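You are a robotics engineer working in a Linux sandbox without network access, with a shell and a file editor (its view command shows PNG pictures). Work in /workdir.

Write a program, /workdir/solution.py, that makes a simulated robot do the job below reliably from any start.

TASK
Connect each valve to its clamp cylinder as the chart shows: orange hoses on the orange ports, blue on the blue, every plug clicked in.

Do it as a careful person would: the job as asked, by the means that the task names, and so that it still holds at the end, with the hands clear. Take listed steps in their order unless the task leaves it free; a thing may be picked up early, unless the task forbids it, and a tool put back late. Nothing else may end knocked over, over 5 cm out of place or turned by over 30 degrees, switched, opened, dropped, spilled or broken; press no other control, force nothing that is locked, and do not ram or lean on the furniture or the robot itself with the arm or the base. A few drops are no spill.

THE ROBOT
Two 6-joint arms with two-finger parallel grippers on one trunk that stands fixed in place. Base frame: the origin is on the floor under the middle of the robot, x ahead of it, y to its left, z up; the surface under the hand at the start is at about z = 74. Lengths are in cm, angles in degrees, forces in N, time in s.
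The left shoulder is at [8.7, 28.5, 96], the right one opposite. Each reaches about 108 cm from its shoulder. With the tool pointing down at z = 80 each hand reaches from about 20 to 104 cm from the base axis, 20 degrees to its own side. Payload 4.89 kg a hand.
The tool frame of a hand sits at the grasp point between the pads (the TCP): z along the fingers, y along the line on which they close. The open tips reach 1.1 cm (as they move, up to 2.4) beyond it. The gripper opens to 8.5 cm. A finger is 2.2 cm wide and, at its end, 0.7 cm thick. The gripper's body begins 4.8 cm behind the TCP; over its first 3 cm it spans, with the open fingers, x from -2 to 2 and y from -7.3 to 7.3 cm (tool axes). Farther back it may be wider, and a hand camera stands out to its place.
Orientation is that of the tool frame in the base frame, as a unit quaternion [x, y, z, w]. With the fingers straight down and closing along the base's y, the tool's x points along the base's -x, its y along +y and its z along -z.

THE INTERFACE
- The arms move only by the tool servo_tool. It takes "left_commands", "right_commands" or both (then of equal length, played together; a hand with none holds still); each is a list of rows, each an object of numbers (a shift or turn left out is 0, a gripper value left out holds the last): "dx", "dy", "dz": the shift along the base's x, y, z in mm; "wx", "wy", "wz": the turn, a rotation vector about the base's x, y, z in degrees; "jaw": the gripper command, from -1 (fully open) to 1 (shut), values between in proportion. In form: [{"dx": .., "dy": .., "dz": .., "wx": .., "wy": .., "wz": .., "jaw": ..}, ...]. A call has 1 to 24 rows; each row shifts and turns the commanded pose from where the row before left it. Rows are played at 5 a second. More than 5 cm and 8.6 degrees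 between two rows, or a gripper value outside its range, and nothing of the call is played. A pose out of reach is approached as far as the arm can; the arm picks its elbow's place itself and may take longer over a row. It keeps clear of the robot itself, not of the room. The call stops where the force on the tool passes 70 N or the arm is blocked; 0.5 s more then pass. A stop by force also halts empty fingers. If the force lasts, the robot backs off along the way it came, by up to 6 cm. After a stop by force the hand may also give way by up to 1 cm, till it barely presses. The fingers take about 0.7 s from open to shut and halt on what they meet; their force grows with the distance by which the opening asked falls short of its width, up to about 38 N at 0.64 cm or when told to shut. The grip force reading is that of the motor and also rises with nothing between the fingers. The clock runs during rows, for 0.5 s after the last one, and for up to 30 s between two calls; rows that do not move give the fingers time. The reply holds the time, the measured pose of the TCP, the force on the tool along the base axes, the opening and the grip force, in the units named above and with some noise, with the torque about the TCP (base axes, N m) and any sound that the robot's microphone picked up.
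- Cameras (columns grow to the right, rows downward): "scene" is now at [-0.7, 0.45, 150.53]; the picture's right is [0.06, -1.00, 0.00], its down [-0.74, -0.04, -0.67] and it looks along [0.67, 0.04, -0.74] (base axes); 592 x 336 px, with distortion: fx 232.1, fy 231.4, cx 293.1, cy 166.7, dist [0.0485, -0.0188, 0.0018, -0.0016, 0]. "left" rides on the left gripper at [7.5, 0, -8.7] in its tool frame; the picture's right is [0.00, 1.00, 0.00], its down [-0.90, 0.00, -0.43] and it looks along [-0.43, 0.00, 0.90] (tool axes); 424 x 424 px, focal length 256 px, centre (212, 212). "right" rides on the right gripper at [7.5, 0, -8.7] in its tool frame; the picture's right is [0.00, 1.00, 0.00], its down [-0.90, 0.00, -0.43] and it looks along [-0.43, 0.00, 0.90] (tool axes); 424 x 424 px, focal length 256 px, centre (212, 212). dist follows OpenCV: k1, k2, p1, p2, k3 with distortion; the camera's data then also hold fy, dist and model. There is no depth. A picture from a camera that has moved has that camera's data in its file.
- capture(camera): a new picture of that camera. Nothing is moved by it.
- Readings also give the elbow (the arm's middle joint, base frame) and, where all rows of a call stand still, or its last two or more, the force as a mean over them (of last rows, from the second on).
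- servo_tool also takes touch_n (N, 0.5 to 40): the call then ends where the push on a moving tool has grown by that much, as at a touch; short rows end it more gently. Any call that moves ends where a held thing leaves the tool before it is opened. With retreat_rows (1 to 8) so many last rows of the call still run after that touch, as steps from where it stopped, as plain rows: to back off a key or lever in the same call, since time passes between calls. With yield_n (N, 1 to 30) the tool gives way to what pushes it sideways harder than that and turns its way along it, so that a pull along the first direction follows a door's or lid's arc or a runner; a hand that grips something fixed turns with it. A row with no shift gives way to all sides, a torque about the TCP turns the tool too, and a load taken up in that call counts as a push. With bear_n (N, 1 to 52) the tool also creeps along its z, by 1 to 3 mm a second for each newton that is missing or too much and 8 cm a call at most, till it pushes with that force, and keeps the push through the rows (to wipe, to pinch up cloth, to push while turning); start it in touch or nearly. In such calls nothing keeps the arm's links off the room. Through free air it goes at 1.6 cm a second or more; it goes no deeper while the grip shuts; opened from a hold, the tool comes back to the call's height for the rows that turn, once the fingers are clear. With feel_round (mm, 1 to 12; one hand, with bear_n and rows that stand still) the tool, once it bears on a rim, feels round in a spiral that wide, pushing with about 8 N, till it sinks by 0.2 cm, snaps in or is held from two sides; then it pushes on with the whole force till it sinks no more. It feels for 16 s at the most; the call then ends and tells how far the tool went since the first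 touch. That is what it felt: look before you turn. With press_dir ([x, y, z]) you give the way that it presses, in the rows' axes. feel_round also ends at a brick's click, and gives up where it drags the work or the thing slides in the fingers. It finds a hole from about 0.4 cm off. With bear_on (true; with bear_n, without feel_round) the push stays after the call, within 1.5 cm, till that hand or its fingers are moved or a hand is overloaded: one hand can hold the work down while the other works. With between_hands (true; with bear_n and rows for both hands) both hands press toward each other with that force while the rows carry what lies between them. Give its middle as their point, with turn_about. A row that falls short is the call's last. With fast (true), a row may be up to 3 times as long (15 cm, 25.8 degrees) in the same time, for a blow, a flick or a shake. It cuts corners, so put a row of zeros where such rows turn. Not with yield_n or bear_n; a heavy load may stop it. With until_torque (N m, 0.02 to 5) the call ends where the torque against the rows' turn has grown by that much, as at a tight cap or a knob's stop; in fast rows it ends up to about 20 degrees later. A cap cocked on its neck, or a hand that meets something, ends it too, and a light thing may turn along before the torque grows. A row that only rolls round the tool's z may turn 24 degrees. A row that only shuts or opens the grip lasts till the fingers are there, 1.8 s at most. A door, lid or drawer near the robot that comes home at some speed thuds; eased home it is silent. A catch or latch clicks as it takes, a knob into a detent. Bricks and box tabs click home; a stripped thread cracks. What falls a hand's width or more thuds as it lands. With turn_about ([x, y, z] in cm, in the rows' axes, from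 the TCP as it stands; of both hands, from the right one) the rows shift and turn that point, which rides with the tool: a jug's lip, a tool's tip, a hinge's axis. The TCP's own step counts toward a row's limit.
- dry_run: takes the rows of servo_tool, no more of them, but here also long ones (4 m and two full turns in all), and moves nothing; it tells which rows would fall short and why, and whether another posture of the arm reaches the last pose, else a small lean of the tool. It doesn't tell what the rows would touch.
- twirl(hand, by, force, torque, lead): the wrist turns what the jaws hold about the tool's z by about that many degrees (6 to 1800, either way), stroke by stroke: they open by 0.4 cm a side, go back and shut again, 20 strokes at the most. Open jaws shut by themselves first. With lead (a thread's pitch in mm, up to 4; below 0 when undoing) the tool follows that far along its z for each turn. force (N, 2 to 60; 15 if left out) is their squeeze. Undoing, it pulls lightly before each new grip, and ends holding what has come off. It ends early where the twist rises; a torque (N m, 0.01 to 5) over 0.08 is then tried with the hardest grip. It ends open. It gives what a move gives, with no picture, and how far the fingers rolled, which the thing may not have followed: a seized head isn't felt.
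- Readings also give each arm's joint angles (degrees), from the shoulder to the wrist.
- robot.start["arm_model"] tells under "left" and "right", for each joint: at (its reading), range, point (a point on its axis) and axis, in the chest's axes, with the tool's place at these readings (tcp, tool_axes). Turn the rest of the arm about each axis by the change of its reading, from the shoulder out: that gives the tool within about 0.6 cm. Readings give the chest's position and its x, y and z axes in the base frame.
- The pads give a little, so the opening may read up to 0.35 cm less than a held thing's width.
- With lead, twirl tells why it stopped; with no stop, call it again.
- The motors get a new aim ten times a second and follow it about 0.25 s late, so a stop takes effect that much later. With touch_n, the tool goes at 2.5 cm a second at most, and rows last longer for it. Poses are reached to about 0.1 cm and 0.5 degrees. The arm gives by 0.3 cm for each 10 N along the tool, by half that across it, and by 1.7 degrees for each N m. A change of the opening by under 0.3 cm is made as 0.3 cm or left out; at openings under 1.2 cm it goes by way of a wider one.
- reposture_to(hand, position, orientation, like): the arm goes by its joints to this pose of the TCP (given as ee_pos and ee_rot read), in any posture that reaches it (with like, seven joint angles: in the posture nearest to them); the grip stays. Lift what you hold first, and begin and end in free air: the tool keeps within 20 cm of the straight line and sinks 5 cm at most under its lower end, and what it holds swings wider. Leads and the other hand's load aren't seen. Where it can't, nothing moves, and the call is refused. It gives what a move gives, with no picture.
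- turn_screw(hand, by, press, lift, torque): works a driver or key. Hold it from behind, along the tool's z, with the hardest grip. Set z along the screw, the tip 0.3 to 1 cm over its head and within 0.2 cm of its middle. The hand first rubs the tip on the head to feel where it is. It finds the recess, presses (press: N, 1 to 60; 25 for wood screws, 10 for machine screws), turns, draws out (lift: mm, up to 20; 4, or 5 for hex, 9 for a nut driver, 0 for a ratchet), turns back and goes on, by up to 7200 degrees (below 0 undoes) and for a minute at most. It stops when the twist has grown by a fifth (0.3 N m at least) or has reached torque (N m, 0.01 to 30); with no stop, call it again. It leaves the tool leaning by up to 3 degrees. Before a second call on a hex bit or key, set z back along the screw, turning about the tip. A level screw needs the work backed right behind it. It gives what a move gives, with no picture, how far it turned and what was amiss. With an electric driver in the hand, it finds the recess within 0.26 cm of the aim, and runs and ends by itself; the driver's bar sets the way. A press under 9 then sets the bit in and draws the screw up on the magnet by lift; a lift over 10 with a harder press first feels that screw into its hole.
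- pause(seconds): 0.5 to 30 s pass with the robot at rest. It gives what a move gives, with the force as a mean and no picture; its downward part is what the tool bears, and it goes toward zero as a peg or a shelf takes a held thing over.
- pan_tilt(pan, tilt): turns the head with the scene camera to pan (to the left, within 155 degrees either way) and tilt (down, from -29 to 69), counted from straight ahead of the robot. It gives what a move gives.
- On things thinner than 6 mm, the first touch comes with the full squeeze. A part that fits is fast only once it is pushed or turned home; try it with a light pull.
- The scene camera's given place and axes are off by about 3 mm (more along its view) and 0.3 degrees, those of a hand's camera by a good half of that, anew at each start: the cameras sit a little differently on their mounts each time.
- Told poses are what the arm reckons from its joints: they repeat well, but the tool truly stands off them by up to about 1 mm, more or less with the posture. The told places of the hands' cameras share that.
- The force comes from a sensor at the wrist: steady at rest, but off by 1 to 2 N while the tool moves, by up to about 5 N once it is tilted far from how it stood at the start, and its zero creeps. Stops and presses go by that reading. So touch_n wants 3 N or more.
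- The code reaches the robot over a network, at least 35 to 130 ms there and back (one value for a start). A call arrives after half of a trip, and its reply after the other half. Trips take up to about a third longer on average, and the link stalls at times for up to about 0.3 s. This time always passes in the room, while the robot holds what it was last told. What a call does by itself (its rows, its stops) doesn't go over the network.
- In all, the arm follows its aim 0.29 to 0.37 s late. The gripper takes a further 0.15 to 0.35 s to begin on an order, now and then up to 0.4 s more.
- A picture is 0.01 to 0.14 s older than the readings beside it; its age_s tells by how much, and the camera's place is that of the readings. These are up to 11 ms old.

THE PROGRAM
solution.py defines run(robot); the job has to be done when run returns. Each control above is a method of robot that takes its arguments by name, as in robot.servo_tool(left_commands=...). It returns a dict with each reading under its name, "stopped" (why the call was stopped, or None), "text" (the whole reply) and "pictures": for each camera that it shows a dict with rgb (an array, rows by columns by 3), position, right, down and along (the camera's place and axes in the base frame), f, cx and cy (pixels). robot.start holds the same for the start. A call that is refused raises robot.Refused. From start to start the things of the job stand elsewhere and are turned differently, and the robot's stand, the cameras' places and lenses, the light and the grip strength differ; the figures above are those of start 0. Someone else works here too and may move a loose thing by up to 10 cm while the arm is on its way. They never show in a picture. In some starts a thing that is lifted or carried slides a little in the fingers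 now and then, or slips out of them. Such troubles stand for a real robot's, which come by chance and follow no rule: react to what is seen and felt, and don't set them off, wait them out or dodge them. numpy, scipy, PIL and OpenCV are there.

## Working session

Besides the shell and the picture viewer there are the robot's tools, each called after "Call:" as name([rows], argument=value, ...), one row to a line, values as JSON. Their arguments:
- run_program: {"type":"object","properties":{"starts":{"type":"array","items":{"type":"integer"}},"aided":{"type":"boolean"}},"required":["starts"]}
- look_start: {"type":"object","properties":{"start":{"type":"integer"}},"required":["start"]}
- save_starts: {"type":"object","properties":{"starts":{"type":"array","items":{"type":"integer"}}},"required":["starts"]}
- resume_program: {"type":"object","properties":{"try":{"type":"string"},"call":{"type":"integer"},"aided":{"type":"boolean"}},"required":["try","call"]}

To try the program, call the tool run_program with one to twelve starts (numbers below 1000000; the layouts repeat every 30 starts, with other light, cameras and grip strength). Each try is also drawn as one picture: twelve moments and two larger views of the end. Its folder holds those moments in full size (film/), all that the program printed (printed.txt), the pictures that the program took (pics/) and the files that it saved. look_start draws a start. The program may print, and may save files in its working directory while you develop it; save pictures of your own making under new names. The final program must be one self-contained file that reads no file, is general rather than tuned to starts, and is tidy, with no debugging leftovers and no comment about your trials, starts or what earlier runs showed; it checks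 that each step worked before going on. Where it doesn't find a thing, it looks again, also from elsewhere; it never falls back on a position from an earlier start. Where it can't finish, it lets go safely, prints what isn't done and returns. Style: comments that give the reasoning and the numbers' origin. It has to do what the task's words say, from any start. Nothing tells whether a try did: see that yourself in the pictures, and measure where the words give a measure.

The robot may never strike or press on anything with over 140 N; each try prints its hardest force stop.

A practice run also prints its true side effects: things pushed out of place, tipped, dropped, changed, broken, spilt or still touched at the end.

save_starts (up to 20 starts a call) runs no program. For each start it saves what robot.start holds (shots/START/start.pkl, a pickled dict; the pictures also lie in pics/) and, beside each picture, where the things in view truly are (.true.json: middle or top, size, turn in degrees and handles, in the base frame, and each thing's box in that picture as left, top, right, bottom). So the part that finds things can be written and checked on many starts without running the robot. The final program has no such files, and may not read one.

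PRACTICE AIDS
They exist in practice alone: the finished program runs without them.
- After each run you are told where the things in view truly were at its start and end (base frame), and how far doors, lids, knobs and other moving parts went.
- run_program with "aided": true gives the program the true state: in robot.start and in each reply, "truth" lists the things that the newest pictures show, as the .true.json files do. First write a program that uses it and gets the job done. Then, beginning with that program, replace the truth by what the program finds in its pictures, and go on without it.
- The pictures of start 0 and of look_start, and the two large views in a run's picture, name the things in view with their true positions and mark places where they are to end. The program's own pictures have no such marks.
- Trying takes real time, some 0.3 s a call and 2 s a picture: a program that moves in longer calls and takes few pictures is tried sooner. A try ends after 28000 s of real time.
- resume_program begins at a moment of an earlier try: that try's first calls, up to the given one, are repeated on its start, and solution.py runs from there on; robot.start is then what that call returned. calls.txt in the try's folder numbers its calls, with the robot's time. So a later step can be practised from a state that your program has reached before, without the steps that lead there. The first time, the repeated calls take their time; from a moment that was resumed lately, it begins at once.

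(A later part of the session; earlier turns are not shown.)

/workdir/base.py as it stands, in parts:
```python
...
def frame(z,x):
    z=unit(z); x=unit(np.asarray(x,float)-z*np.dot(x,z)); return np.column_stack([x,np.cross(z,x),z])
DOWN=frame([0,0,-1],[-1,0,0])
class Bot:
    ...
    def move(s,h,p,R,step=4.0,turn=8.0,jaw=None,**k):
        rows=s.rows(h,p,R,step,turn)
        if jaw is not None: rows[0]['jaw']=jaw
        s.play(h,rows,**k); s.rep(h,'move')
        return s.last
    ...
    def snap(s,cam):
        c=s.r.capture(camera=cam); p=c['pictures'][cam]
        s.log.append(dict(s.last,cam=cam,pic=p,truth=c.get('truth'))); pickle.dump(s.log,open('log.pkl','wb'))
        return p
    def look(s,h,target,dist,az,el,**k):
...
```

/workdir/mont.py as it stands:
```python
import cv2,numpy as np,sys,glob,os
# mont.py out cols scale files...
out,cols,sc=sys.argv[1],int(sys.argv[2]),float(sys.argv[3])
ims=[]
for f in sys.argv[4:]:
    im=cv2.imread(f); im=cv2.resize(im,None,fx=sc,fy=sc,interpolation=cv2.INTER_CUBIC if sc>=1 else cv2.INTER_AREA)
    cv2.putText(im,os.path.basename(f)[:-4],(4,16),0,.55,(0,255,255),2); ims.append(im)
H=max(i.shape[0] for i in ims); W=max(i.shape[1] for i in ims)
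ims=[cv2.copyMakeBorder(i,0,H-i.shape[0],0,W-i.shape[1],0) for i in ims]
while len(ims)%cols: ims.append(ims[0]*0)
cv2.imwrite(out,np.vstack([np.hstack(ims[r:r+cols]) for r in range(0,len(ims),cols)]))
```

View /workdir/v/b.png

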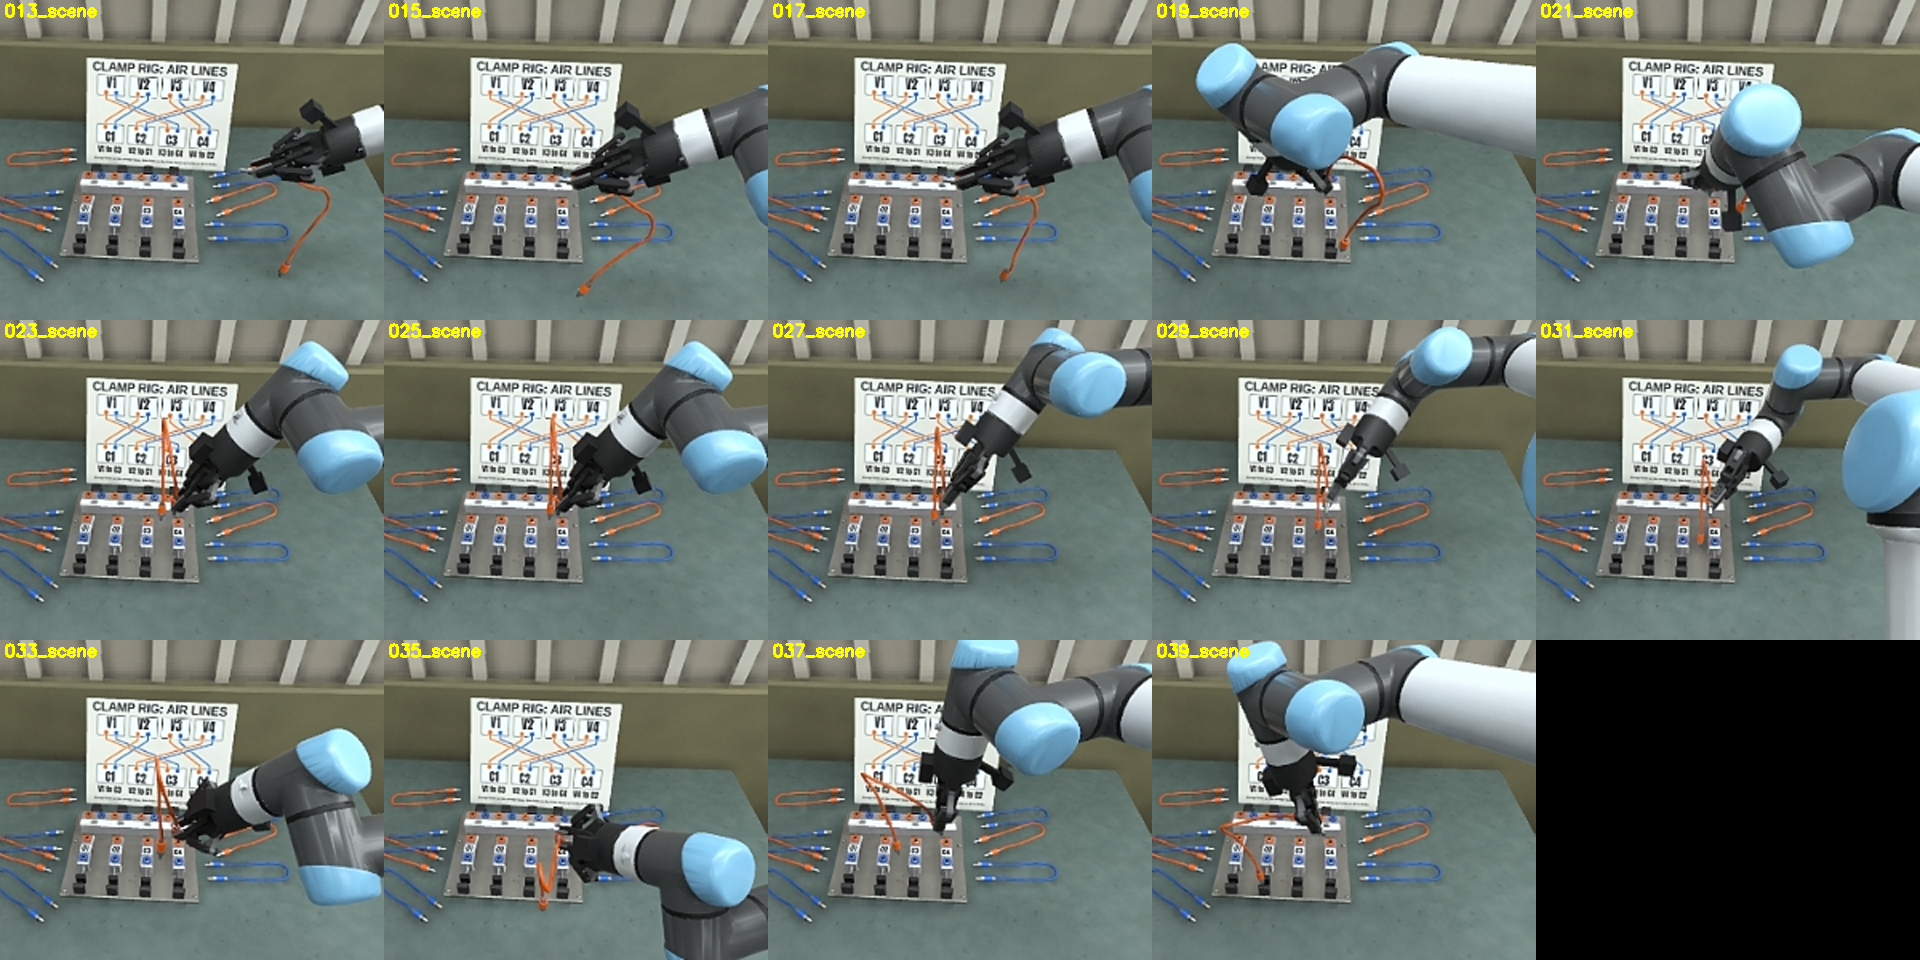

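```bash
cd /workdir; cat > kin.py <<'E'
import numpy as np
from scipy.spatial.transform import Rotation as Rot
def rotm(axis,deg):
    x,y,z=axis; K=np.array([[0,-z,y],[z,0,-x],[-y,x,0]]); a=np.radians(deg)
    return np.eye(3)+np.sin(a)*K+(1-np.cos(a))*K@K
class Arm:
    USED=[0,1,3,4,5,6]
    def __init__(s,start,h):
        m=start['arm_model'][h]; c=np.array(start['chest position']); U=s.USED
        s.at=np.array(m['at'])[U]; s.range=np.array(m['range'])[U]
        s.point=np.array(m['point'])[U]+c; s.axis=np.array(m['axis'])[U]; s.axis/=np.linalg.norm(s.axis,axis=1)[:,None]
        s.tcp=np.array(m['tcp'])+c; s.R0=Rot.from_matrix(np.array(m['tool_axes']).T).as_matrix()
    def fk(s,q):
        R=np.eye(3); t=np.zeros(3); P=[];A=[]
        for p,a,d in zip(s.point,s.axis,q-s.at):
            P.append(R@p+t); A.append(R@a); M=rotm(a,d); t=t+R@(p-M@p); R=R@M
        return R@s.tcp+t,R@s.R0,np.array(P),np.array(A)
    def ik(s,p,R,q):
        q=np.array(q,float)
        for i in range(60):
            x,X,P,A=s.fk(q); e=np.r_[p-x,20*Rot.from_matrix(R@X.T).as_rotvec()]
            if np.linalg.norm(e)<.02: return q
            J=np.vstack([np.cross(A,x-P).T,20*A.T]); d=np.degrees(np.linalg.solve(J.T@J+.5*np.eye(6),J.T@e))
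            q+=d*min(1,20/np.abs(d).max())
        return None
E
cat > k1.py <<'E'
from kin import *; from base import *
s=pickle.load(open('shots/0/start.pkl','rb')); L=pickle.load(open('runs/009_start0/log.pkl','rb'))
a=Arm(s,'right')
for l in L[::3]:
    q=np.array(l['right_joint angles'])[Arm.USED]; x,X,P,A=a.fk(q); print((x-l['right_ee_pos']).round(2),(Rot.from_matrix(X)*Rot.from_quat(l['right_ee_rot']).inv()).as_rotvec(degrees=True).round(2))
print(a.fk(np.array([-4.0, 53.8, 129.3, 239.7, 24.3, 144.3]))[2].round(1))
print(a.ik(np.array([60,0,85.]),DOWN,a.at))
E
python3 k1.py
cat > e8.py <<'E'
def run(robot):
    b=Bot(robot)
    t=time.time()
    R=frame([0,0,-1],[0,1,0])
    b.move('right',[50,-12,98],DOWN,jaw=1-1.7/4.26)
    b.look('left',[50,-12,106],34,90,25,flip=1)
    b.move('right',[50,-12,98],frame([0,0,-1],[0,-1,0]))
    b.snap('left')
    b.move('right',[50,-12,98],frame([0,0,-1],[0,-1,0]),jaw=1-3.5/4.26)
    b.snap('left')
    b.move('right',[50,-12,98],DOWN)
    b.move('right',[50,-12,98],R)
    b.snap('left')
    print(time.time()-t)
E
cat base.py e8.py > solution.py
```

```text
[-0.03 -0.   -0.08] [ 0.08 -0.   -0.01]
[-0.02 -0.01 -0.04] [ 0.01 -0.05  0.  ]
[-0.02 -0.   -0.05] [ 0.1  -0.03 -0.04]
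[ 0.01 -0.04 -0.02] [-0.01 -0.1  -0.03]
[[  6.  -42.   96. ]
 [  7.  -28.2  96. ]
 [ 40.3 -43.7 121.1]
 [ 38.1 -43.6  81.9]
 [ 39.  -30.9  81.9]
 [ 48.6 -22.4  88. ]]
[ 26.58290588  34.98834725  88.41553533 123.41126463  90.00121341
  26.58860287]
```

Call:
run_program(starts=[1,2,3,4])

```text
start 1: the program ran to its end; ended at 17 s after 10 calls; force stops 0; side effects: none; picture: runs/012_start1/film.png
truly, at the start (base frame, cm): orange air hose middle [50.1, -38.1, 74.4]; orange hose plug middle [45.2, -28.0, 74.8], turned 14.0 degrees; orange hose plug middle [49.6, -26.9, 74.8], turned 14.0 degrees; blue air hose middle [45.5, 21.0, 74.4]; blue hose plug middle [44.4, 9.8, 74.8], turned -174.0 degrees; blue hose plug middle [49.0, 10.3, 74.8], turned -174.0 degrees; orange air hose middle [59.9, 25.9, 74.4]; orange hose plug middle [60.1, 14.7, 74.8], turned -167.0 degrees; orange hose plug middle [64.6, 15.7, 74.8], turned -167.0 degrees; blue air hose middle [66.6, -36.1, 74.4]; blue hose plug middle [62.5, -25.6, 74.8], turned 10.0 degrees; blue hose plug middle [67.0, -24.8, 74.8], turned 10.0 degrees; orange air hose middle [73.7, -40.5, 74.4]; orange hose plug middle [72.3, -29.3, 74.8], turned -5.0 degrees; orange hose plug middle [76.9, -29.7, 74.8], turned -5.0 degrees; blue air hose middle [74.4, 26.5, 74.4]
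truly, at the end (base frame, cm): orange air hose middle [50.1, -38.1, 74.4]; orange hose plug middle [45.2, -28.0, 74.8], turned 14.0 degrees; orange hose plug middle [49.6, -26.9, 74.8], turned 14.0 degrees; blue air hose middle [45.5, 21.0, 74.4]; blue hose plug middle [44.4, 9.8, 74.8], turned -174.0 degrees; blue hose plug middle [49.0, 10.3, 74.8], turned -174.0 degrees; orange air hose middle [59.9, 25.9, 74.4]; orange hose plug middle [60.1, 14.7, 74.8], turned -167.0 degrees; orange hose plug middle [64.6, 15.7, 74.8], turned -167.0 degrees; blue air hose middle [66.6, -36.1, 74.4]; blue hose plug middle [62.5, -25.6, 74.8], turned 10.0 degrees; blue hose plug middle [67.0, -24.8, 74.8], turned 10.0 degrees; orange air hose middle [73.7, -40.5, 74.4]; orange hose plug middle [72.3, -29.3, 74.8], turned -5.0 degrees; orange hose plug middle [76.9, -29.7, 74.8], turned -5.0 degrees; blue air hose middle [74.4, 26.5, 74.4]
move right [ 49.98 -11.94  98.  ] err [-0.02  0.06  0.  ] [-0.11 -0.11  0.  ] F [0.0, 0.0, 0.1] gap 1.76 0.1 t 1.8 [19.9, 7.8, 0.0, 106.2, 114.0, 90.2, 19.9] {}
move left [ 49.93   7.5  118.43] err [-0.07  0.01 -0.01] [-0.02 -0.17  0.23] F [-0.2, -0.4, -1.9] gap 8.51 0.0 t 5.2 [7.3, -4.3, 0.0, 97.7, 99.8, 50.8, -80.3] {}
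move right [ 50.   -11.97  98.  ] err [-0.    0.03  0.  ] [0.   0.16 0.32] F [0.1, -0.2, -0.3] gap 1.76 0.1 t 8.5 [19.7, 7.8, 0.0, 106.2, 113.9, 90.0, -70.5] {}
move right [ 50.   -11.97  98.  ] err [0.   0.03 0.  ] [0.   0.16 0.16] F [0.2, -0.2, -0.1] gap 3.56 0.1 t 10.0 [19.7, 7.8, 0.0, 106.2, 113.9, 90.0, -70.5] {'right_mean force': [0.19, -0.23, -0.19]}
move right [ 50.   -11.96  98.02] err [0.   0.04 0.02] [-0.11  0.   -0.  ] F [0.3, -0.6, 0.3] gap 3.56 0.0 t 13.3 [19.8, 7.8, 0.0, 106.2, 113.9, 90.1, 19.8] {}
move right [ 49.99 -11.96  98.02] err [-0.01  0.04  0.02] [-0.08  0.24 -0.16] F [0.1, -0.2, 0.2] gap 3.56 0.3 t 16.5 [19.8, 7.8, 0.0, 106.0, 113.7, 90.0, 109.8] {}
18.58867907524109

start 2: the program ran to its end; ended at 17 s after 10 calls; force stops 0; side effects: none; picture: runs/012_start2/film.png
truly, at the start (base frame, cm): orange air hose middle [54.2, -31.0, 74.4]; orange hose plug middle [52.9, -19.9, 74.8], turned -5.0 degrees; orange hose plug middle [57.5, -20.3, 74.8], turned -5.0 degrees; blue air hose middle [51.8, 34.6, 74.4]; blue hose plug middle [48.4, 23.9, 74.8], turned 174.0 degrees; blue hose plug middle [53.0, 23.4, 74.8], turned 174.0 degrees; orange air hose middle [65.7, 30.6, 74.4]; orange hose plug middle [59.6, 21.1, 74.8], turned 159.0 degrees; orange hose plug middle [63.9, 19.5, 74.8], turned 159.0 degrees; blue air hose middle [66.7, -39.1, 74.4]; blue hose plug middle [63.7, -28.3, 74.8], turned 4.0 degrees; blue hose plug middle [68.3, -28.0, 74.8], turned 4.0 degrees; orange air hose middle [71.7, -31.1, 74.4]; orange hose plug middle [70.5, -19.6, 74.8], turned -18.0 degrees; orange hose plug middle [74.9, -21.1, 74.8], turned -18.0 degrees; blue air hose middle [73.4, 34.7, 74.4]
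truly, at the end (base frame, cm): orange air hose middle [54.2, -31.0, 74.4]; orange hose plug middle [52.9, -19.9, 74.8], turned -5.0 degrees; orange hose plug middle [57.5, -20.3, 74.8], turned -5.0 degrees; blue air hose middle [51.8, 34.6, 74.4]; blue hose plug middle [48.4, 23.9, 74.8], turned 174.0 degrees; blue hose plug middle [53.0, 23.4, 74.8], turned 174.0 degrees; orange air hose middle [65.7, 30.6, 74.4]; orange hose plug middle [59.6, 21.1, 74.8], turned 159.0 degrees; orange hose plug middle [63.9, 19.5, 74.8], turned 159.0 degrees; blue air hose middle [66.7, -39.1, 74.4]; blue hose plug middle [63.7, -28.3, 74.8], turned 4.0 degrees; blue hose plug middle [68.3, -28.0, 74.8], turned 4.0 degrees; orange air hose middle [71.7, -31.1, 74.4]; orange hose plug middle [70.5, -19.6, 74.8], turned -18.0 degrees; orange hose plug middle [74.9, -21.1, 74.8], turned -18.0 degrees; blue air hose middle [73.4, 34.7, 74.4]
move right [ 50.01 -11.98  98.02] err [0.01 0.02 0.02] [-0.11  0.11  0.  ] F [-0.4, -0.4, -0.5] gap 1.68 0.1 t 2.1 [19.8, 7.8, 0.0, 106.1, 113.7, 90.1, 19.8] {}
move left [ 50.01   7.49 118.47] err [ 0.01 -0.    0.03] [ 0.    0.05 -0.1 ] F [0.4, 2.0, -2.1] gap 8.53 0.1 t 5.7 [7.2, -4.0, 0.0, 97.3, 99.1, 50.8, -80.8] {}
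move right [ 50.03 -12.01  98.03] err [ 0.03 -0.01  0.03] [-0.16 -0.   -0.16] F [-0.3, -0.4, -1.4] gap 1.68 0.1 t 8.9 [19.7, 7.8, 0.0, 106.1, 113.8, 90.1, -70.2] {}
move right [ 50.03 -12.01  98.03] err [ 0.03 -0.01  0.03] [-0.16 -0.   -0.16] F [0.1, -0.5, -0.8] gap 3.48 0.0 t 10.4 [19.7, 7.8, 0.0, 106.1, 113.8, 90.1, -70.1] {'right_mean force': [-0.22, -0.35, -1.04]}
move right [ 50.02 -12.01  98.04] err [ 0.02 -0.01  0.04] [-0.11  0.11  0.11] F [-0.6, -0.4, -1.1] gap 3.48 0.1 t 13.8 [19.7, 7.8, 0.0, 106.1, 113.7, 90.0, 19.6] {}
move right [ 50.02 -12.    98.04] err [0.02 0.   0.04] [ 0.08  0.24 -0.32] F [-0.6, -0.1, 0.1] gap 3.48 0.0 t 17.0 [19.6, 7.7, 0.0, 106.1, 113.7, 89.8, 109.9] {}
19.294061183929443

start 3: the program ran to its end; ended at 17 s after 10 calls; force stops 0; side effects: none; picture: runs/012_start3/film.png
truly, at the start (base frame, cm): orange air hose middle [50.4, -38.2, 74.4]; orange hose plug middle [46.5, -27.6, 74.8], turned 9.0 degrees; orange hose plug middle [51.0, -26.9, 74.8], turned 9.0 degrees; blue air hose middle [41.0, 21.2, 74.4]; blue hose plug middle [41.1, 10.0, 74.8], turned -168.0 degrees; blue hose plug middle [45.6, 11.0, 74.8], turned -168.0 degrees; orange air hose middle [56.5, 26.8, 74.7]; orange hose plug middle [55.1, 16.2, 75.0], turned -15.0 degrees; orange hose plug middle [58.2, 16.1, 74.8], turned 16.0 degrees; blue air hose middle [60.2, -42.7, 74.4]; blue hose plug middle [59.1, -31.5, 74.8], turned -6.0 degrees; blue hose plug middle [63.7, -32.0, 74.8], turned -6.0 degrees; orange air hose middle [70.9, -39.0, 74.4]; orange hose plug middle [67.6, -28.2, 74.8], turned 5.0 degrees; orange hose plug middle [72.2, -27.8, 74.8], turned 5.0 degrees; blue air hose middle [68.5, 25.8, 74.4]
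truly, at the end (base frame, cm): orange air hose middle [50.4, -38.2, 74.4]; orange hose plug middle [46.5, -27.6, 74.8], turned 9.0 degrees; orange hose plug middle [51.0, -26.9, 74.8], turned 9.0 degrees; blue air hose middle [41.0, 21.2, 74.4]; blue hose plug middle [41.1, 10.0, 74.8], turned -168.0 degrees; blue hose plug middle [45.6, 11.0, 74.8], turned -168.0 degrees; orange air hose middle [56.5, 26.8, 74.7]; orange hose plug middle [55.1, 16.2, 75.0], turned -15.0 degrees; orange hose plug middle [58.2, 16.1, 74.8], turned 16.0 degrees; blue air hose middle [60.2, -42.7, 74.4]; blue hose plug middle [59.1, -31.5, 74.8], turned -6.0 degrees; blue hose plug middle [63.7, -32.0, 74.8], turned -6.0 degrees; orange air hose middle [70.9, -39.0, 74.4]; orange hose plug middle [67.6, -28.2, 74.8], turned 5.0 degrees; orange hose plug middle [72.2, -27.8, 74.8], turned 5.0 degrees; blue air hose middle [68.5, 25.8, 74.4]
move right [ 50.   -11.99  98.02] err [0.   0.01 0.02] [ 0.   -0.11  0.  ] F [0.1, 0.3, 0.2] gap 1.67 0.0 t 1.8 [19.7, 7.7, 0.0, 106.2, 114.0, 90.1, 19.7] {}
move left [ 50.     7.59 118.47] err [0.   0.1  0.03] [0.   0.16 0.2 ] F [0.3, 0.1, 0.9] gap 8.53 0.1 t 5.2 [7.1, -4.1, 0.0, 97.5, 99.3, 50.7, -80.5] {}
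move right [ 50.01 -12.02  98.02] err [ 0.01 -0.02  0.02] [ 0.    0.16 -0.16] F [0.4, -0.2, 0.1] gap 1.67 0.1 t 8.5 [19.7, 7.8, 0.0, 106.1, 113.7, 90.0, -70.2] {}
move right [ 50.02 -12.02  98.02] err [ 0.02 -0.02  0.02] [ 0.    0.16 -0.16] F [0.3, 0.0, 0.3] gap 3.48 0.1 t 10.0 [19.7, 7.8, 0.0, 106.1, 113.7, 90.0, -70.2] {'right_mean force': [0.14, 0.02, 0.17]}
move right [ 50.02 -12.01  98.03] err [ 0.02 -0.01  0.03] [ 0.11 -0.   -0.  ] F [0.4, -0.4, 0.2] gap 3.48 0.1 t 13.3 [19.7, 7.7, 0.0, 106.2, 113.9, 89.9, 19.7] {}
move right [ 50.   -12.    97.98] err [ 0.    0.   -0.02] [0.   0.   0.16] F [-0.1, 0.1, -0.3] gap 3.48 0.1 t 16.5 [19.7, 7.7, 0.0, 106.2, 113.9, 90.0, 109.6] {}
19.107693672180176

start 4: the program ran to its end; ended at 16 s after 10 calls; force stops 0; side effects: none; picture: runs/012_start4/film.png
truly, at the start (base frame, cm): orange air hose middle [49.0, -33.9, 74.4]; orange hose plug middle [50.0, -22.7, 74.8], turned -17.0 degrees; orange hose plug middle [54.4, -24.0, 74.8], turned -17.0 degrees; blue air hose middle [52.4, 20.0, 74.4]; blue hose plug middle [46.2, 10.6, 74.8], turned 158.0 degrees; blue hose plug middle [50.5, 8.9, 74.8], turned 158.0 degrees; orange air hose middle [69.6, 26.3, 74.4]; orange hose plug middle [64.2, 16.5, 74.8], turned 163.0 degrees; orange hose plug middle [68.6, 15.1, 74.8], turned 163.0 degrees; blue air hose middle [67.3, -37.4, 74.4]; blue hose plug middle [64.6, -26.5, 74.8], turned 2.0 degrees; blue hose plug middle [69.2, -26.3, 74.8], turned 2.0 degrees; orange air hose middle [81.3, -36.0, 74.7]; orange hose plug middle [78.3, -25.1, 74.8], turned 5.0 degrees; orange hose plug middle [81.8, -25.1, 74.9], turned 10.0 degrees; blue air hose middle [78.0, 29.9, 74.4]
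truly, at the end (base frame, cm): orange air hose middle [49.0, -33.9, 74.4]; orange hose plug middle [50.0, -22.7, 74.8], turned -17.0 degrees; orange hose plug middle [54.4, -24.0, 74.8], turned -17.0 degrees; blue air hose middle [52.4, 20.0, 74.4]; blue hose plug middle [46.2, 10.6, 74.8], turned 158.0 degrees; blue hose plug middle [50.5, 8.9, 74.8], turned 158.0 degrees; orange air hose middle [69.6, 26.3, 74.4]; orange hose plug middle [64.2, 16.5, 74.8], turned 163.0 degrees; orange hose plug middle [68.6, 15.1, 74.8], turned 163.0 degrees; blue air hose middle [67.3, -37.4, 74.4]; blue hose plug middle [64.6, -26.5, 74.8], turned 2.0 degrees; blue hose plug middle [69.2, -26.3, 74.8], turned 2.0 degrees; orange air hose middle [81.3, -36.0, 74.7]; orange hose plug middle [78.3, -25.1, 74.8], turned 5.0 degrees; orange hose plug middle [81.8, -25.1, 74.9], turned 10.0 degrees; blue air hose middle [78.0, 29.9, 74.4]
move right [ 49.99 -12.    97.95] err [-0.01  0.   -0.05] [-0.23  0.11  0.  ] F [-0.3, -0.7, -0.4] gap 1.76 0.1 t 1.5 [19.8, 7.8, 0.0, 106.2, 113.8, 90.2, 19.8] {}
move left [ 50.02   7.47 118.39] err [ 0.02 -0.02 -0.05] [ 0.   -0.2   0.16] F [-0.5, 0.5, -0.1] gap 8.53 0.1 t 4.8 [7.3, -4.2, 0.0, 97.7, 99.8, 50.9, -80.4] {}
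move right [ 50.   -12.    97.96] err [-0.    0.   -0.04] [0.08 0.08 0.16] F [-0.4, 0.3, 0.4] gap 1.76 0.1 t 8.0 [19.7, 7.7, 0.0, 106.2, 113.9, 89.9, -70.5] {}
move right [ 50.   -12.    97.96] err [ 0.    0.   -0.04] [0.08 0.08 0.16] F [-0.6, 0.7, 0.5] gap 3.56 0.1 t 9.4 [19.7, 7.7, 0.0, 106.2, 113.9, 89.9, -70.4] {'right_mean force': [-0.4, 0.37, 0.32]}
move right [ 50.   -11.99  97.98] err [ 0.    0.01 -0.02] [-0.11  0.    0.  ] F [-0.6, -0.9, -0.2] gap 3.56 0.2 t 12.7 [19.7, 7.7, 0.0, 106.2, 113.9, 90.1, 19.7] {}
move right [ 49.99 -11.99  97.98] err [-0.01  0.01 -0.02] [0.   0.32 0.16] F [-0.5, -0.9, -0.3] gap 3.56 0.1 t 15.8 [19.7, 7.8, 0.0, 106.1, 113.6, 89.9, 109.5] {}
17.19858431816101
```

```bash
cd /workdir; tail -qn1 runs/01[2-5]*/printed.txt; ls -ld --time-style=full-iso runs/01[2-5]*; python3 mont.py v/a.png 2 2 $(ls runs/012*/pics/*left.png | tail -n 4)
```

```text
18.58867907524109
19.294061183929443
19.107693672180176
17.19858431816101
drwxr-xr-x 4 agent agent 4096 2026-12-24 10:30:36.841409588 +0000 runs/012_start1
drwxr-xr-x 4 agent agent 4096 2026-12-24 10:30:36.109409621 +0000 runs/012_start2
drwxr-xr-x 4 agent agent 4096 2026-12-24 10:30:36.397409608 +0000 runs/012_start3
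drwxr-xr-x 4 agent agent 4096 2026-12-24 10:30:35.061409668 +0000 runs/012_start4
```

View /workdir/v/a.png

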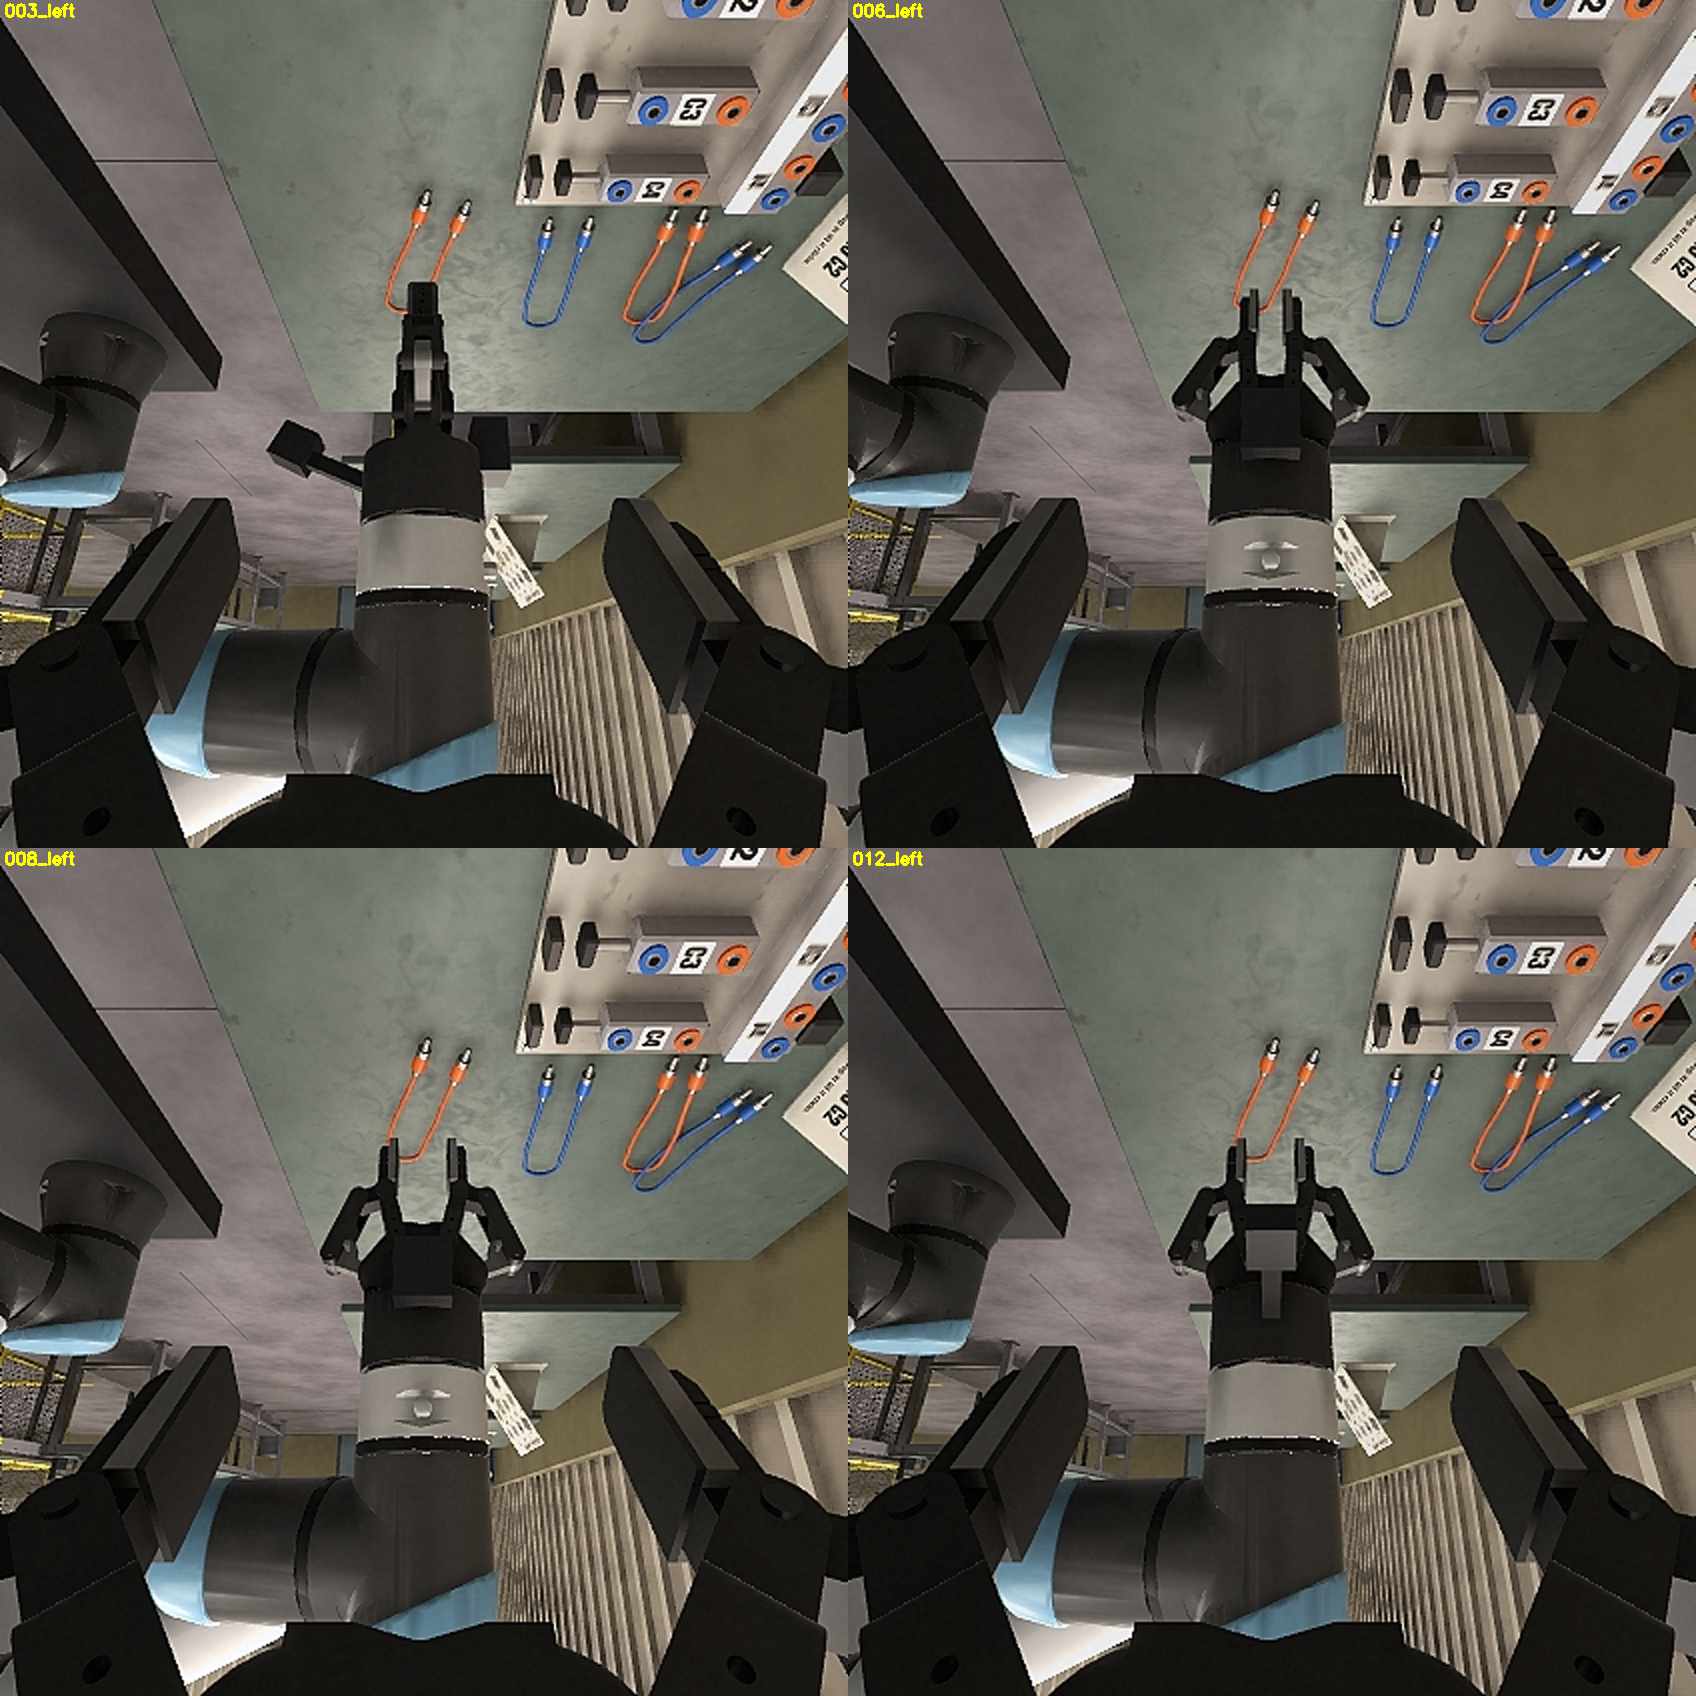

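```bash
cd /workdir && ls && cat base.py && cat geo.py kin.py mont.py crop.py
```

```text
base.py
crop.py
e1.py
e2.py
e3.py
e4.py
e5.py
e6.py
e7.py
e8.py
geo.py
k1.py
kin.py
m1.py
mont.py
pics
runs
shots
show.py
show2.py
solution.py
start0
v
import numpy as np, cv2, pickle, time
from scipy.spatial.transform import Rotation as Rot
UP=np.array([0,0,1.])
def unit(v):
    v=np.asarray(v,float); return v/np.linalg.norm(v)
def frame(z,x):
    z=unit(z); x=unit(np.asarray(x,float)-z*np.dot(x,z)); return np.column_stack([x,np.cross(z,x),z])
DOWN=frame([0,0,-1],[-1,0,0])
class Bot:
    def __init__(s,robot):
        s.r=robot; s.last=robot.start; s.n=0; s.log=[]
        if 'left_ee_pos' not in s.last: s.last=robot.pause(seconds=.5)
        s.cmd={h:s.pose(h) for h in('left','right')}
    def pose(s,h):
        return np.array(s.last[h+'_ee_pos'],float),Rot.from_quat(s.last[h+'_ee_rot']).as_matrix()
    def rows(s,h,p,R,step=4.0,turn=8.0,start=None):
        p0,R0=start or s.cmd[h]
        d=np.asarray(p,float)-p0; w=Rot.from_matrix(R@R0.T).as_rotvec(degrees=True)
        n=max(1,int(np.ceil(max(np.linalg.norm(d)/step,np.linalg.norm(w)/turn))))
        return [dict(dx=d[0]*10/n,dy=d[1]*10/n,dz=d[2]*10/n,wx=w[0]/n,wy=w[1]/n,wz=w[2]/n) for _ in range(n)]
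    def play(s,h,rows,**k):
        for i in range(0,len(rows),24):
            s.last=s.r.servo_tool(**{h+'_commands':rows[i:i+24]},**k)
            p,R=s.cmd[h]
            for r in rows[i:i+24]:
                p=p+np.array([r.get(a,0) for a in('dx','dy','dz')])/10; R=Rot.from_rotvec([r.get(a,0) for a in('wx','wy','wz')],degrees=True).as_matrix()@R
            s.cmd[h]=(p,R)
            if s.last['stopped'] or 'bear_n' in k:
                s.cmd[h]=s.pose(h)
            if s.last['stopped']: print('STOP',s.last['stopped']); break
        return s.last
    def rep(s,h,tag=''):
        q,Q=s.pose(h); p,R=s.cmd[h]
        extra={k:v for k,v in s.last.items() if k not in s.r.start and k not in('truth',) and not k.startswith('left' if h=='right' else 'right') and 'allow' not in k}
        print(tag,h,np.round(q,2),'err',np.round(q-p,2),np.round(Rot.from_matrix(Q@R.T).as_rotvec(degrees=True),2),'F',s.last[h+'_wrist_force'],'gap',s.last[h+'_finger_gap'],s.last[h+'_grip_force'],'t',s.last['time_s'],s.last[h+'_joint angles'],extra)
    def move(s,h,p,R,step=4.0,turn=8.0,jaw=None,**k):
        rows=s.rows(h,p,R,step,turn)
        if jaw is not None: rows[0]['jaw']=jaw
        s.play(h,rows,**k); s.rep(h,'move')
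        return s.last
    def jaw(s,h,gap):
        s.play(h,[dict(jaw=float(np.clip(1-gap/4.26,-1,1)))]); s.rep(h,'jaw')
    def snap(s,cam):
        c=s.r.capture(camera=cam); p=c['pictures'][cam]
        s.log.append(dict(s.last,cam=cam,pic=p,truth=c.get('truth'))); pickle.dump(s.log,open('log.pkl','wb'))
        return p
    def look(s,h,target,dist,az,el,**k):
        # camera on a sphere round target; az: direction from target to the camera, el: elevation
        a,e=np.radians([az,el]); v=-np.array([np.cos(a)*np.cos(e),np.sin(a)*np.cos(e),np.sin(e)])
        upv=unit(-np.array([np.cos(a),np.sin(a),0])*np.sin(e)+UP*np.cos(e))*k.get('flip',1)
        C=np.column_stack([np.cross(upv,v),upv,v])  # right,down,along
        Ct=np.column_stack([[0,1,0],unit([-.903,0,-.429]),unit([-.429,0,.903])])
        R=C@Ct.T
        p=np.asarray(target)-v*dist-R@np.array([7.5,0,-8.7])
        s.move(h,p,R); return s.snap(h)

def grasp_pose(c,az,phi=32):
    # c: sleeve centre
    a=np.array([np.cos(np.radians(az)),np.sin(np.radians(az)),0]); f=np.radians(phi)
    R=frame(np.cos(f)*a-np.sin(f)*UP,UP)
    h=2.35*np.sin(f)+1.1*np.cos(f)+.1-.8
    p=np.asarray(c)-1.25*a+h*UP
    return p,R,R.T@(np.asarray(c)+3.2*a-p),R.T@a
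def upright(tip_t,a_t,tip,az):
    # az: side to which the hand leans
    u=np.array([np.cos(np.radians(az)),np.sin(np.radians(az)),0])
    R=frame(-UP,u)@frame(a_t,[1,0,0]).T
    return np.asarray(tip)-R@tip_t,R
def hold(phi=32):
    p,R,tip_t,a_t=grasp_pose([0,0,0],0,phi); return tip_t,a_t
def push(b,h,q,Q):
    # q: pose with the tip at the port's mouth
    b.move(h,q+[0,0,.3],Q)
    b.play(h,[{}]*10,bear_n=30,press_dir=[0,0,-1],feel_round=4); b.rep(h,'feel')
    print('   sank',(q-b.pose(h)[0]).round(2))
def hold2(phi=38,z0=1.7):
    f=np.radians(phi); a=np.array([np.sin(f),0,np.cos(f)])
    return np.array([0,0,z0])+a*(1.1*np.sin(f)+(2.35-z0)*np.cos(f)+.5+1.3),a
import numpy as np,cv2,pickle
def axes(p): return np.array([p['right'],p['down'],p['along']],float)
def project(p,X):
    c=(np.asarray(X,float)-p['position'])@axes(p).T
    x=c[...,0]/c[...,2]; y=c[...,1]/c[...,2]
    if 'dist' in p:
        k1,k2,p1,p2,k3=p['dist']; r2=x*x+y*y; g=1+k1*r2+k2*r2**2+k3*r2**3
        x,y=x*g+2*p1*x*y+p2*(r2+2*x*x),y*g+p1*(r2+2*y*y)+2*p2*x*y
    return np.stack([x*p['f']+p['cx'],y*p.get('fy',p['f'])+p['cy']],-1)
def ray(p,uv):
    uv=np.asarray(uv,float)
    if 'dist' in p:
        K=np.array([[p['f'],0,p['cx']],[0,p['fy'],p['cy']],[0,0,1]])
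        xy=cv2.undistortPoints(uv.reshape(-1,1,2),K,np.array(p['dist'],float)).reshape(uv.shape)
    else: xy=(uv-[p['cx'],p['cy']])/p['f']
    d=np.concatenate([xy,np.ones(xy.shape[:-1]+(1,))],-1)@axes(p)
    return d/np.linalg.norm(d,axis=-1,keepdims=True)
def onz(p,uv,z):
    d=ray(p,uv); return p['position']+d*((z-p['position'][2])/d[...,2])[...,None]
def tri(obs):
    A=np.zeros((3,3));b=np.zeros(3)
    for p,uv in obs:
        d=ray(p,uv);M=np.eye(3)-np.outer(d,d);A+=M;b+=M@p['position']
    X=np.linalg.solve(A,b); return X,[np.round(project(p,X)-uv,2) for p,uv in obs]
def ortho(p,c,z,half,res):
    n=int(2*half/res); g=(np.arange(n)-(n-1)/2)*res
    X=np.stack(np.broadcast_arrays(c[0]-g[:,None],c[1]-g[None,:],z),-1)
    uv=project(p,X).astype(np.float32)
    return cv2.remap(p['rgb'],uv[...,0],uv[...,1],cv2.INTER_CUBIC)
import numpy as np
from scipy.spatial.transform import Rotation as Rot
def rotm(axis,deg):
    x,y,z=axis; K=np.array([[0,-z,y],[z,0,-x],[-y,x,0]]); a=np.radians(deg)
    return np.eye(3)+np.sin(a)*K+(1-np.cos(a))*K@K
class Arm:
    USED=[0,1,3,4,5,6]
    def __init__(s,start,h):
        m=start['arm_model'][h]; c=np.array(start['chest position']); U=s.USED
        s.at=np.array(m['at'])[U]; s.range=np.array(m['range'])[U]
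        s.point=np.array(m['point'])[U]+c; s.axis=np.array(m['axis'])[U]; s.axis/=np.linalg.norm(s.axis,axis=1)[:,None]
        s.tcp=np.array(m['tcp'])+c; s.R0=Rot.from_matrix(np.array(m['tool_axes']).T).as_matrix()
    def fk(s,q):
        R=np.eye(3); t=np.zeros(3); P=[];A=[]
        for p,a,d in zip(s.point,s.axis,q-s.at):
            P.append(R@p+t); A.append(R@a); M=rotm(a,d); t=t+R@(p-M@p); R=R@M
        return R@s.tcp+t,R@s.R0,np.array(P),np.array(A)
    def ik(s,p,R,q):
        q=np.array(q,float)
        for i in range(60):
            x,X,P,A=s.fk(q); e=np.r_[p-x,20*Rot.from_matrix(R@X.T).as_rotvec()]
            if np.linalg.norm(e)<.02: return q
            J=np.vstack([np.cross(A,x-P).T,20*A.T]); d=np.degrees(np.linalg.solve(J.T@J+.5*np.eye(6),J.T@e))
            q+=d*min(1,20/np.abs(d).max())
        return None
import cv2,numpy as np,sys,glob,os
# mont.py out cols scale files...
out,cols,sc=sys.argv[1],int(sys.argv[2]),float(sys.argv[3])
ims=[]
for f in sys.argv[4:]:
    im=cv2.imread(f); im=cv2.resize(im,None,fx=sc,fy=sc,interpolation=cv2.INTER_CUBIC if sc>=1 else cv2.INTER_AREA)
    cv2.putText(im,os.path.basename(f)[:-4],(4,16),0,.55,(0,255,255),2); ims.append(im)
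H=max(i.shape[0] for i in ims); W=max(i.shape[1] for i in ims)
ims=[cv2.copyMakeBorder(i,0,H-i.shape[0],0,W-i.shape[1],0) for i in ims]
while len(ims)%cols: ims.append(ims[0]*0)
cv2.imwrite(out,np.vstack([np.hstack(ims[r:r+cols]) for r in range(0,len(ims),cols)]))
import cv2,numpy as np,sys,os
# crop.py out cols scale x0 y0 x1 y1 files
out,cols,sc=sys.argv[1],int(sys.argv[2]),float(sys.argv[3]); x0,y0,x1,y1=map(int,sys.argv[4:8])
ims=[]
for f in sys.argv[8:]:
    im=cv2.resize(cv2.imread(f)[y0:y1,x0:x1],None,fx=sc,fy=sc,interpolation=cv2.INTER_CUBIC)
    cv2.putText(im,os.path.basename(f)[:-4],(4,16),0,.55,(0,255,255),2); ims.append(im)
while len(ims)%cols: ims.append(ims[0]*0)
cv2.imwrite(out,np.vstack([np.hstack(ims[r:r+cols]) for r in range(0,len(ims),cols)]))
```

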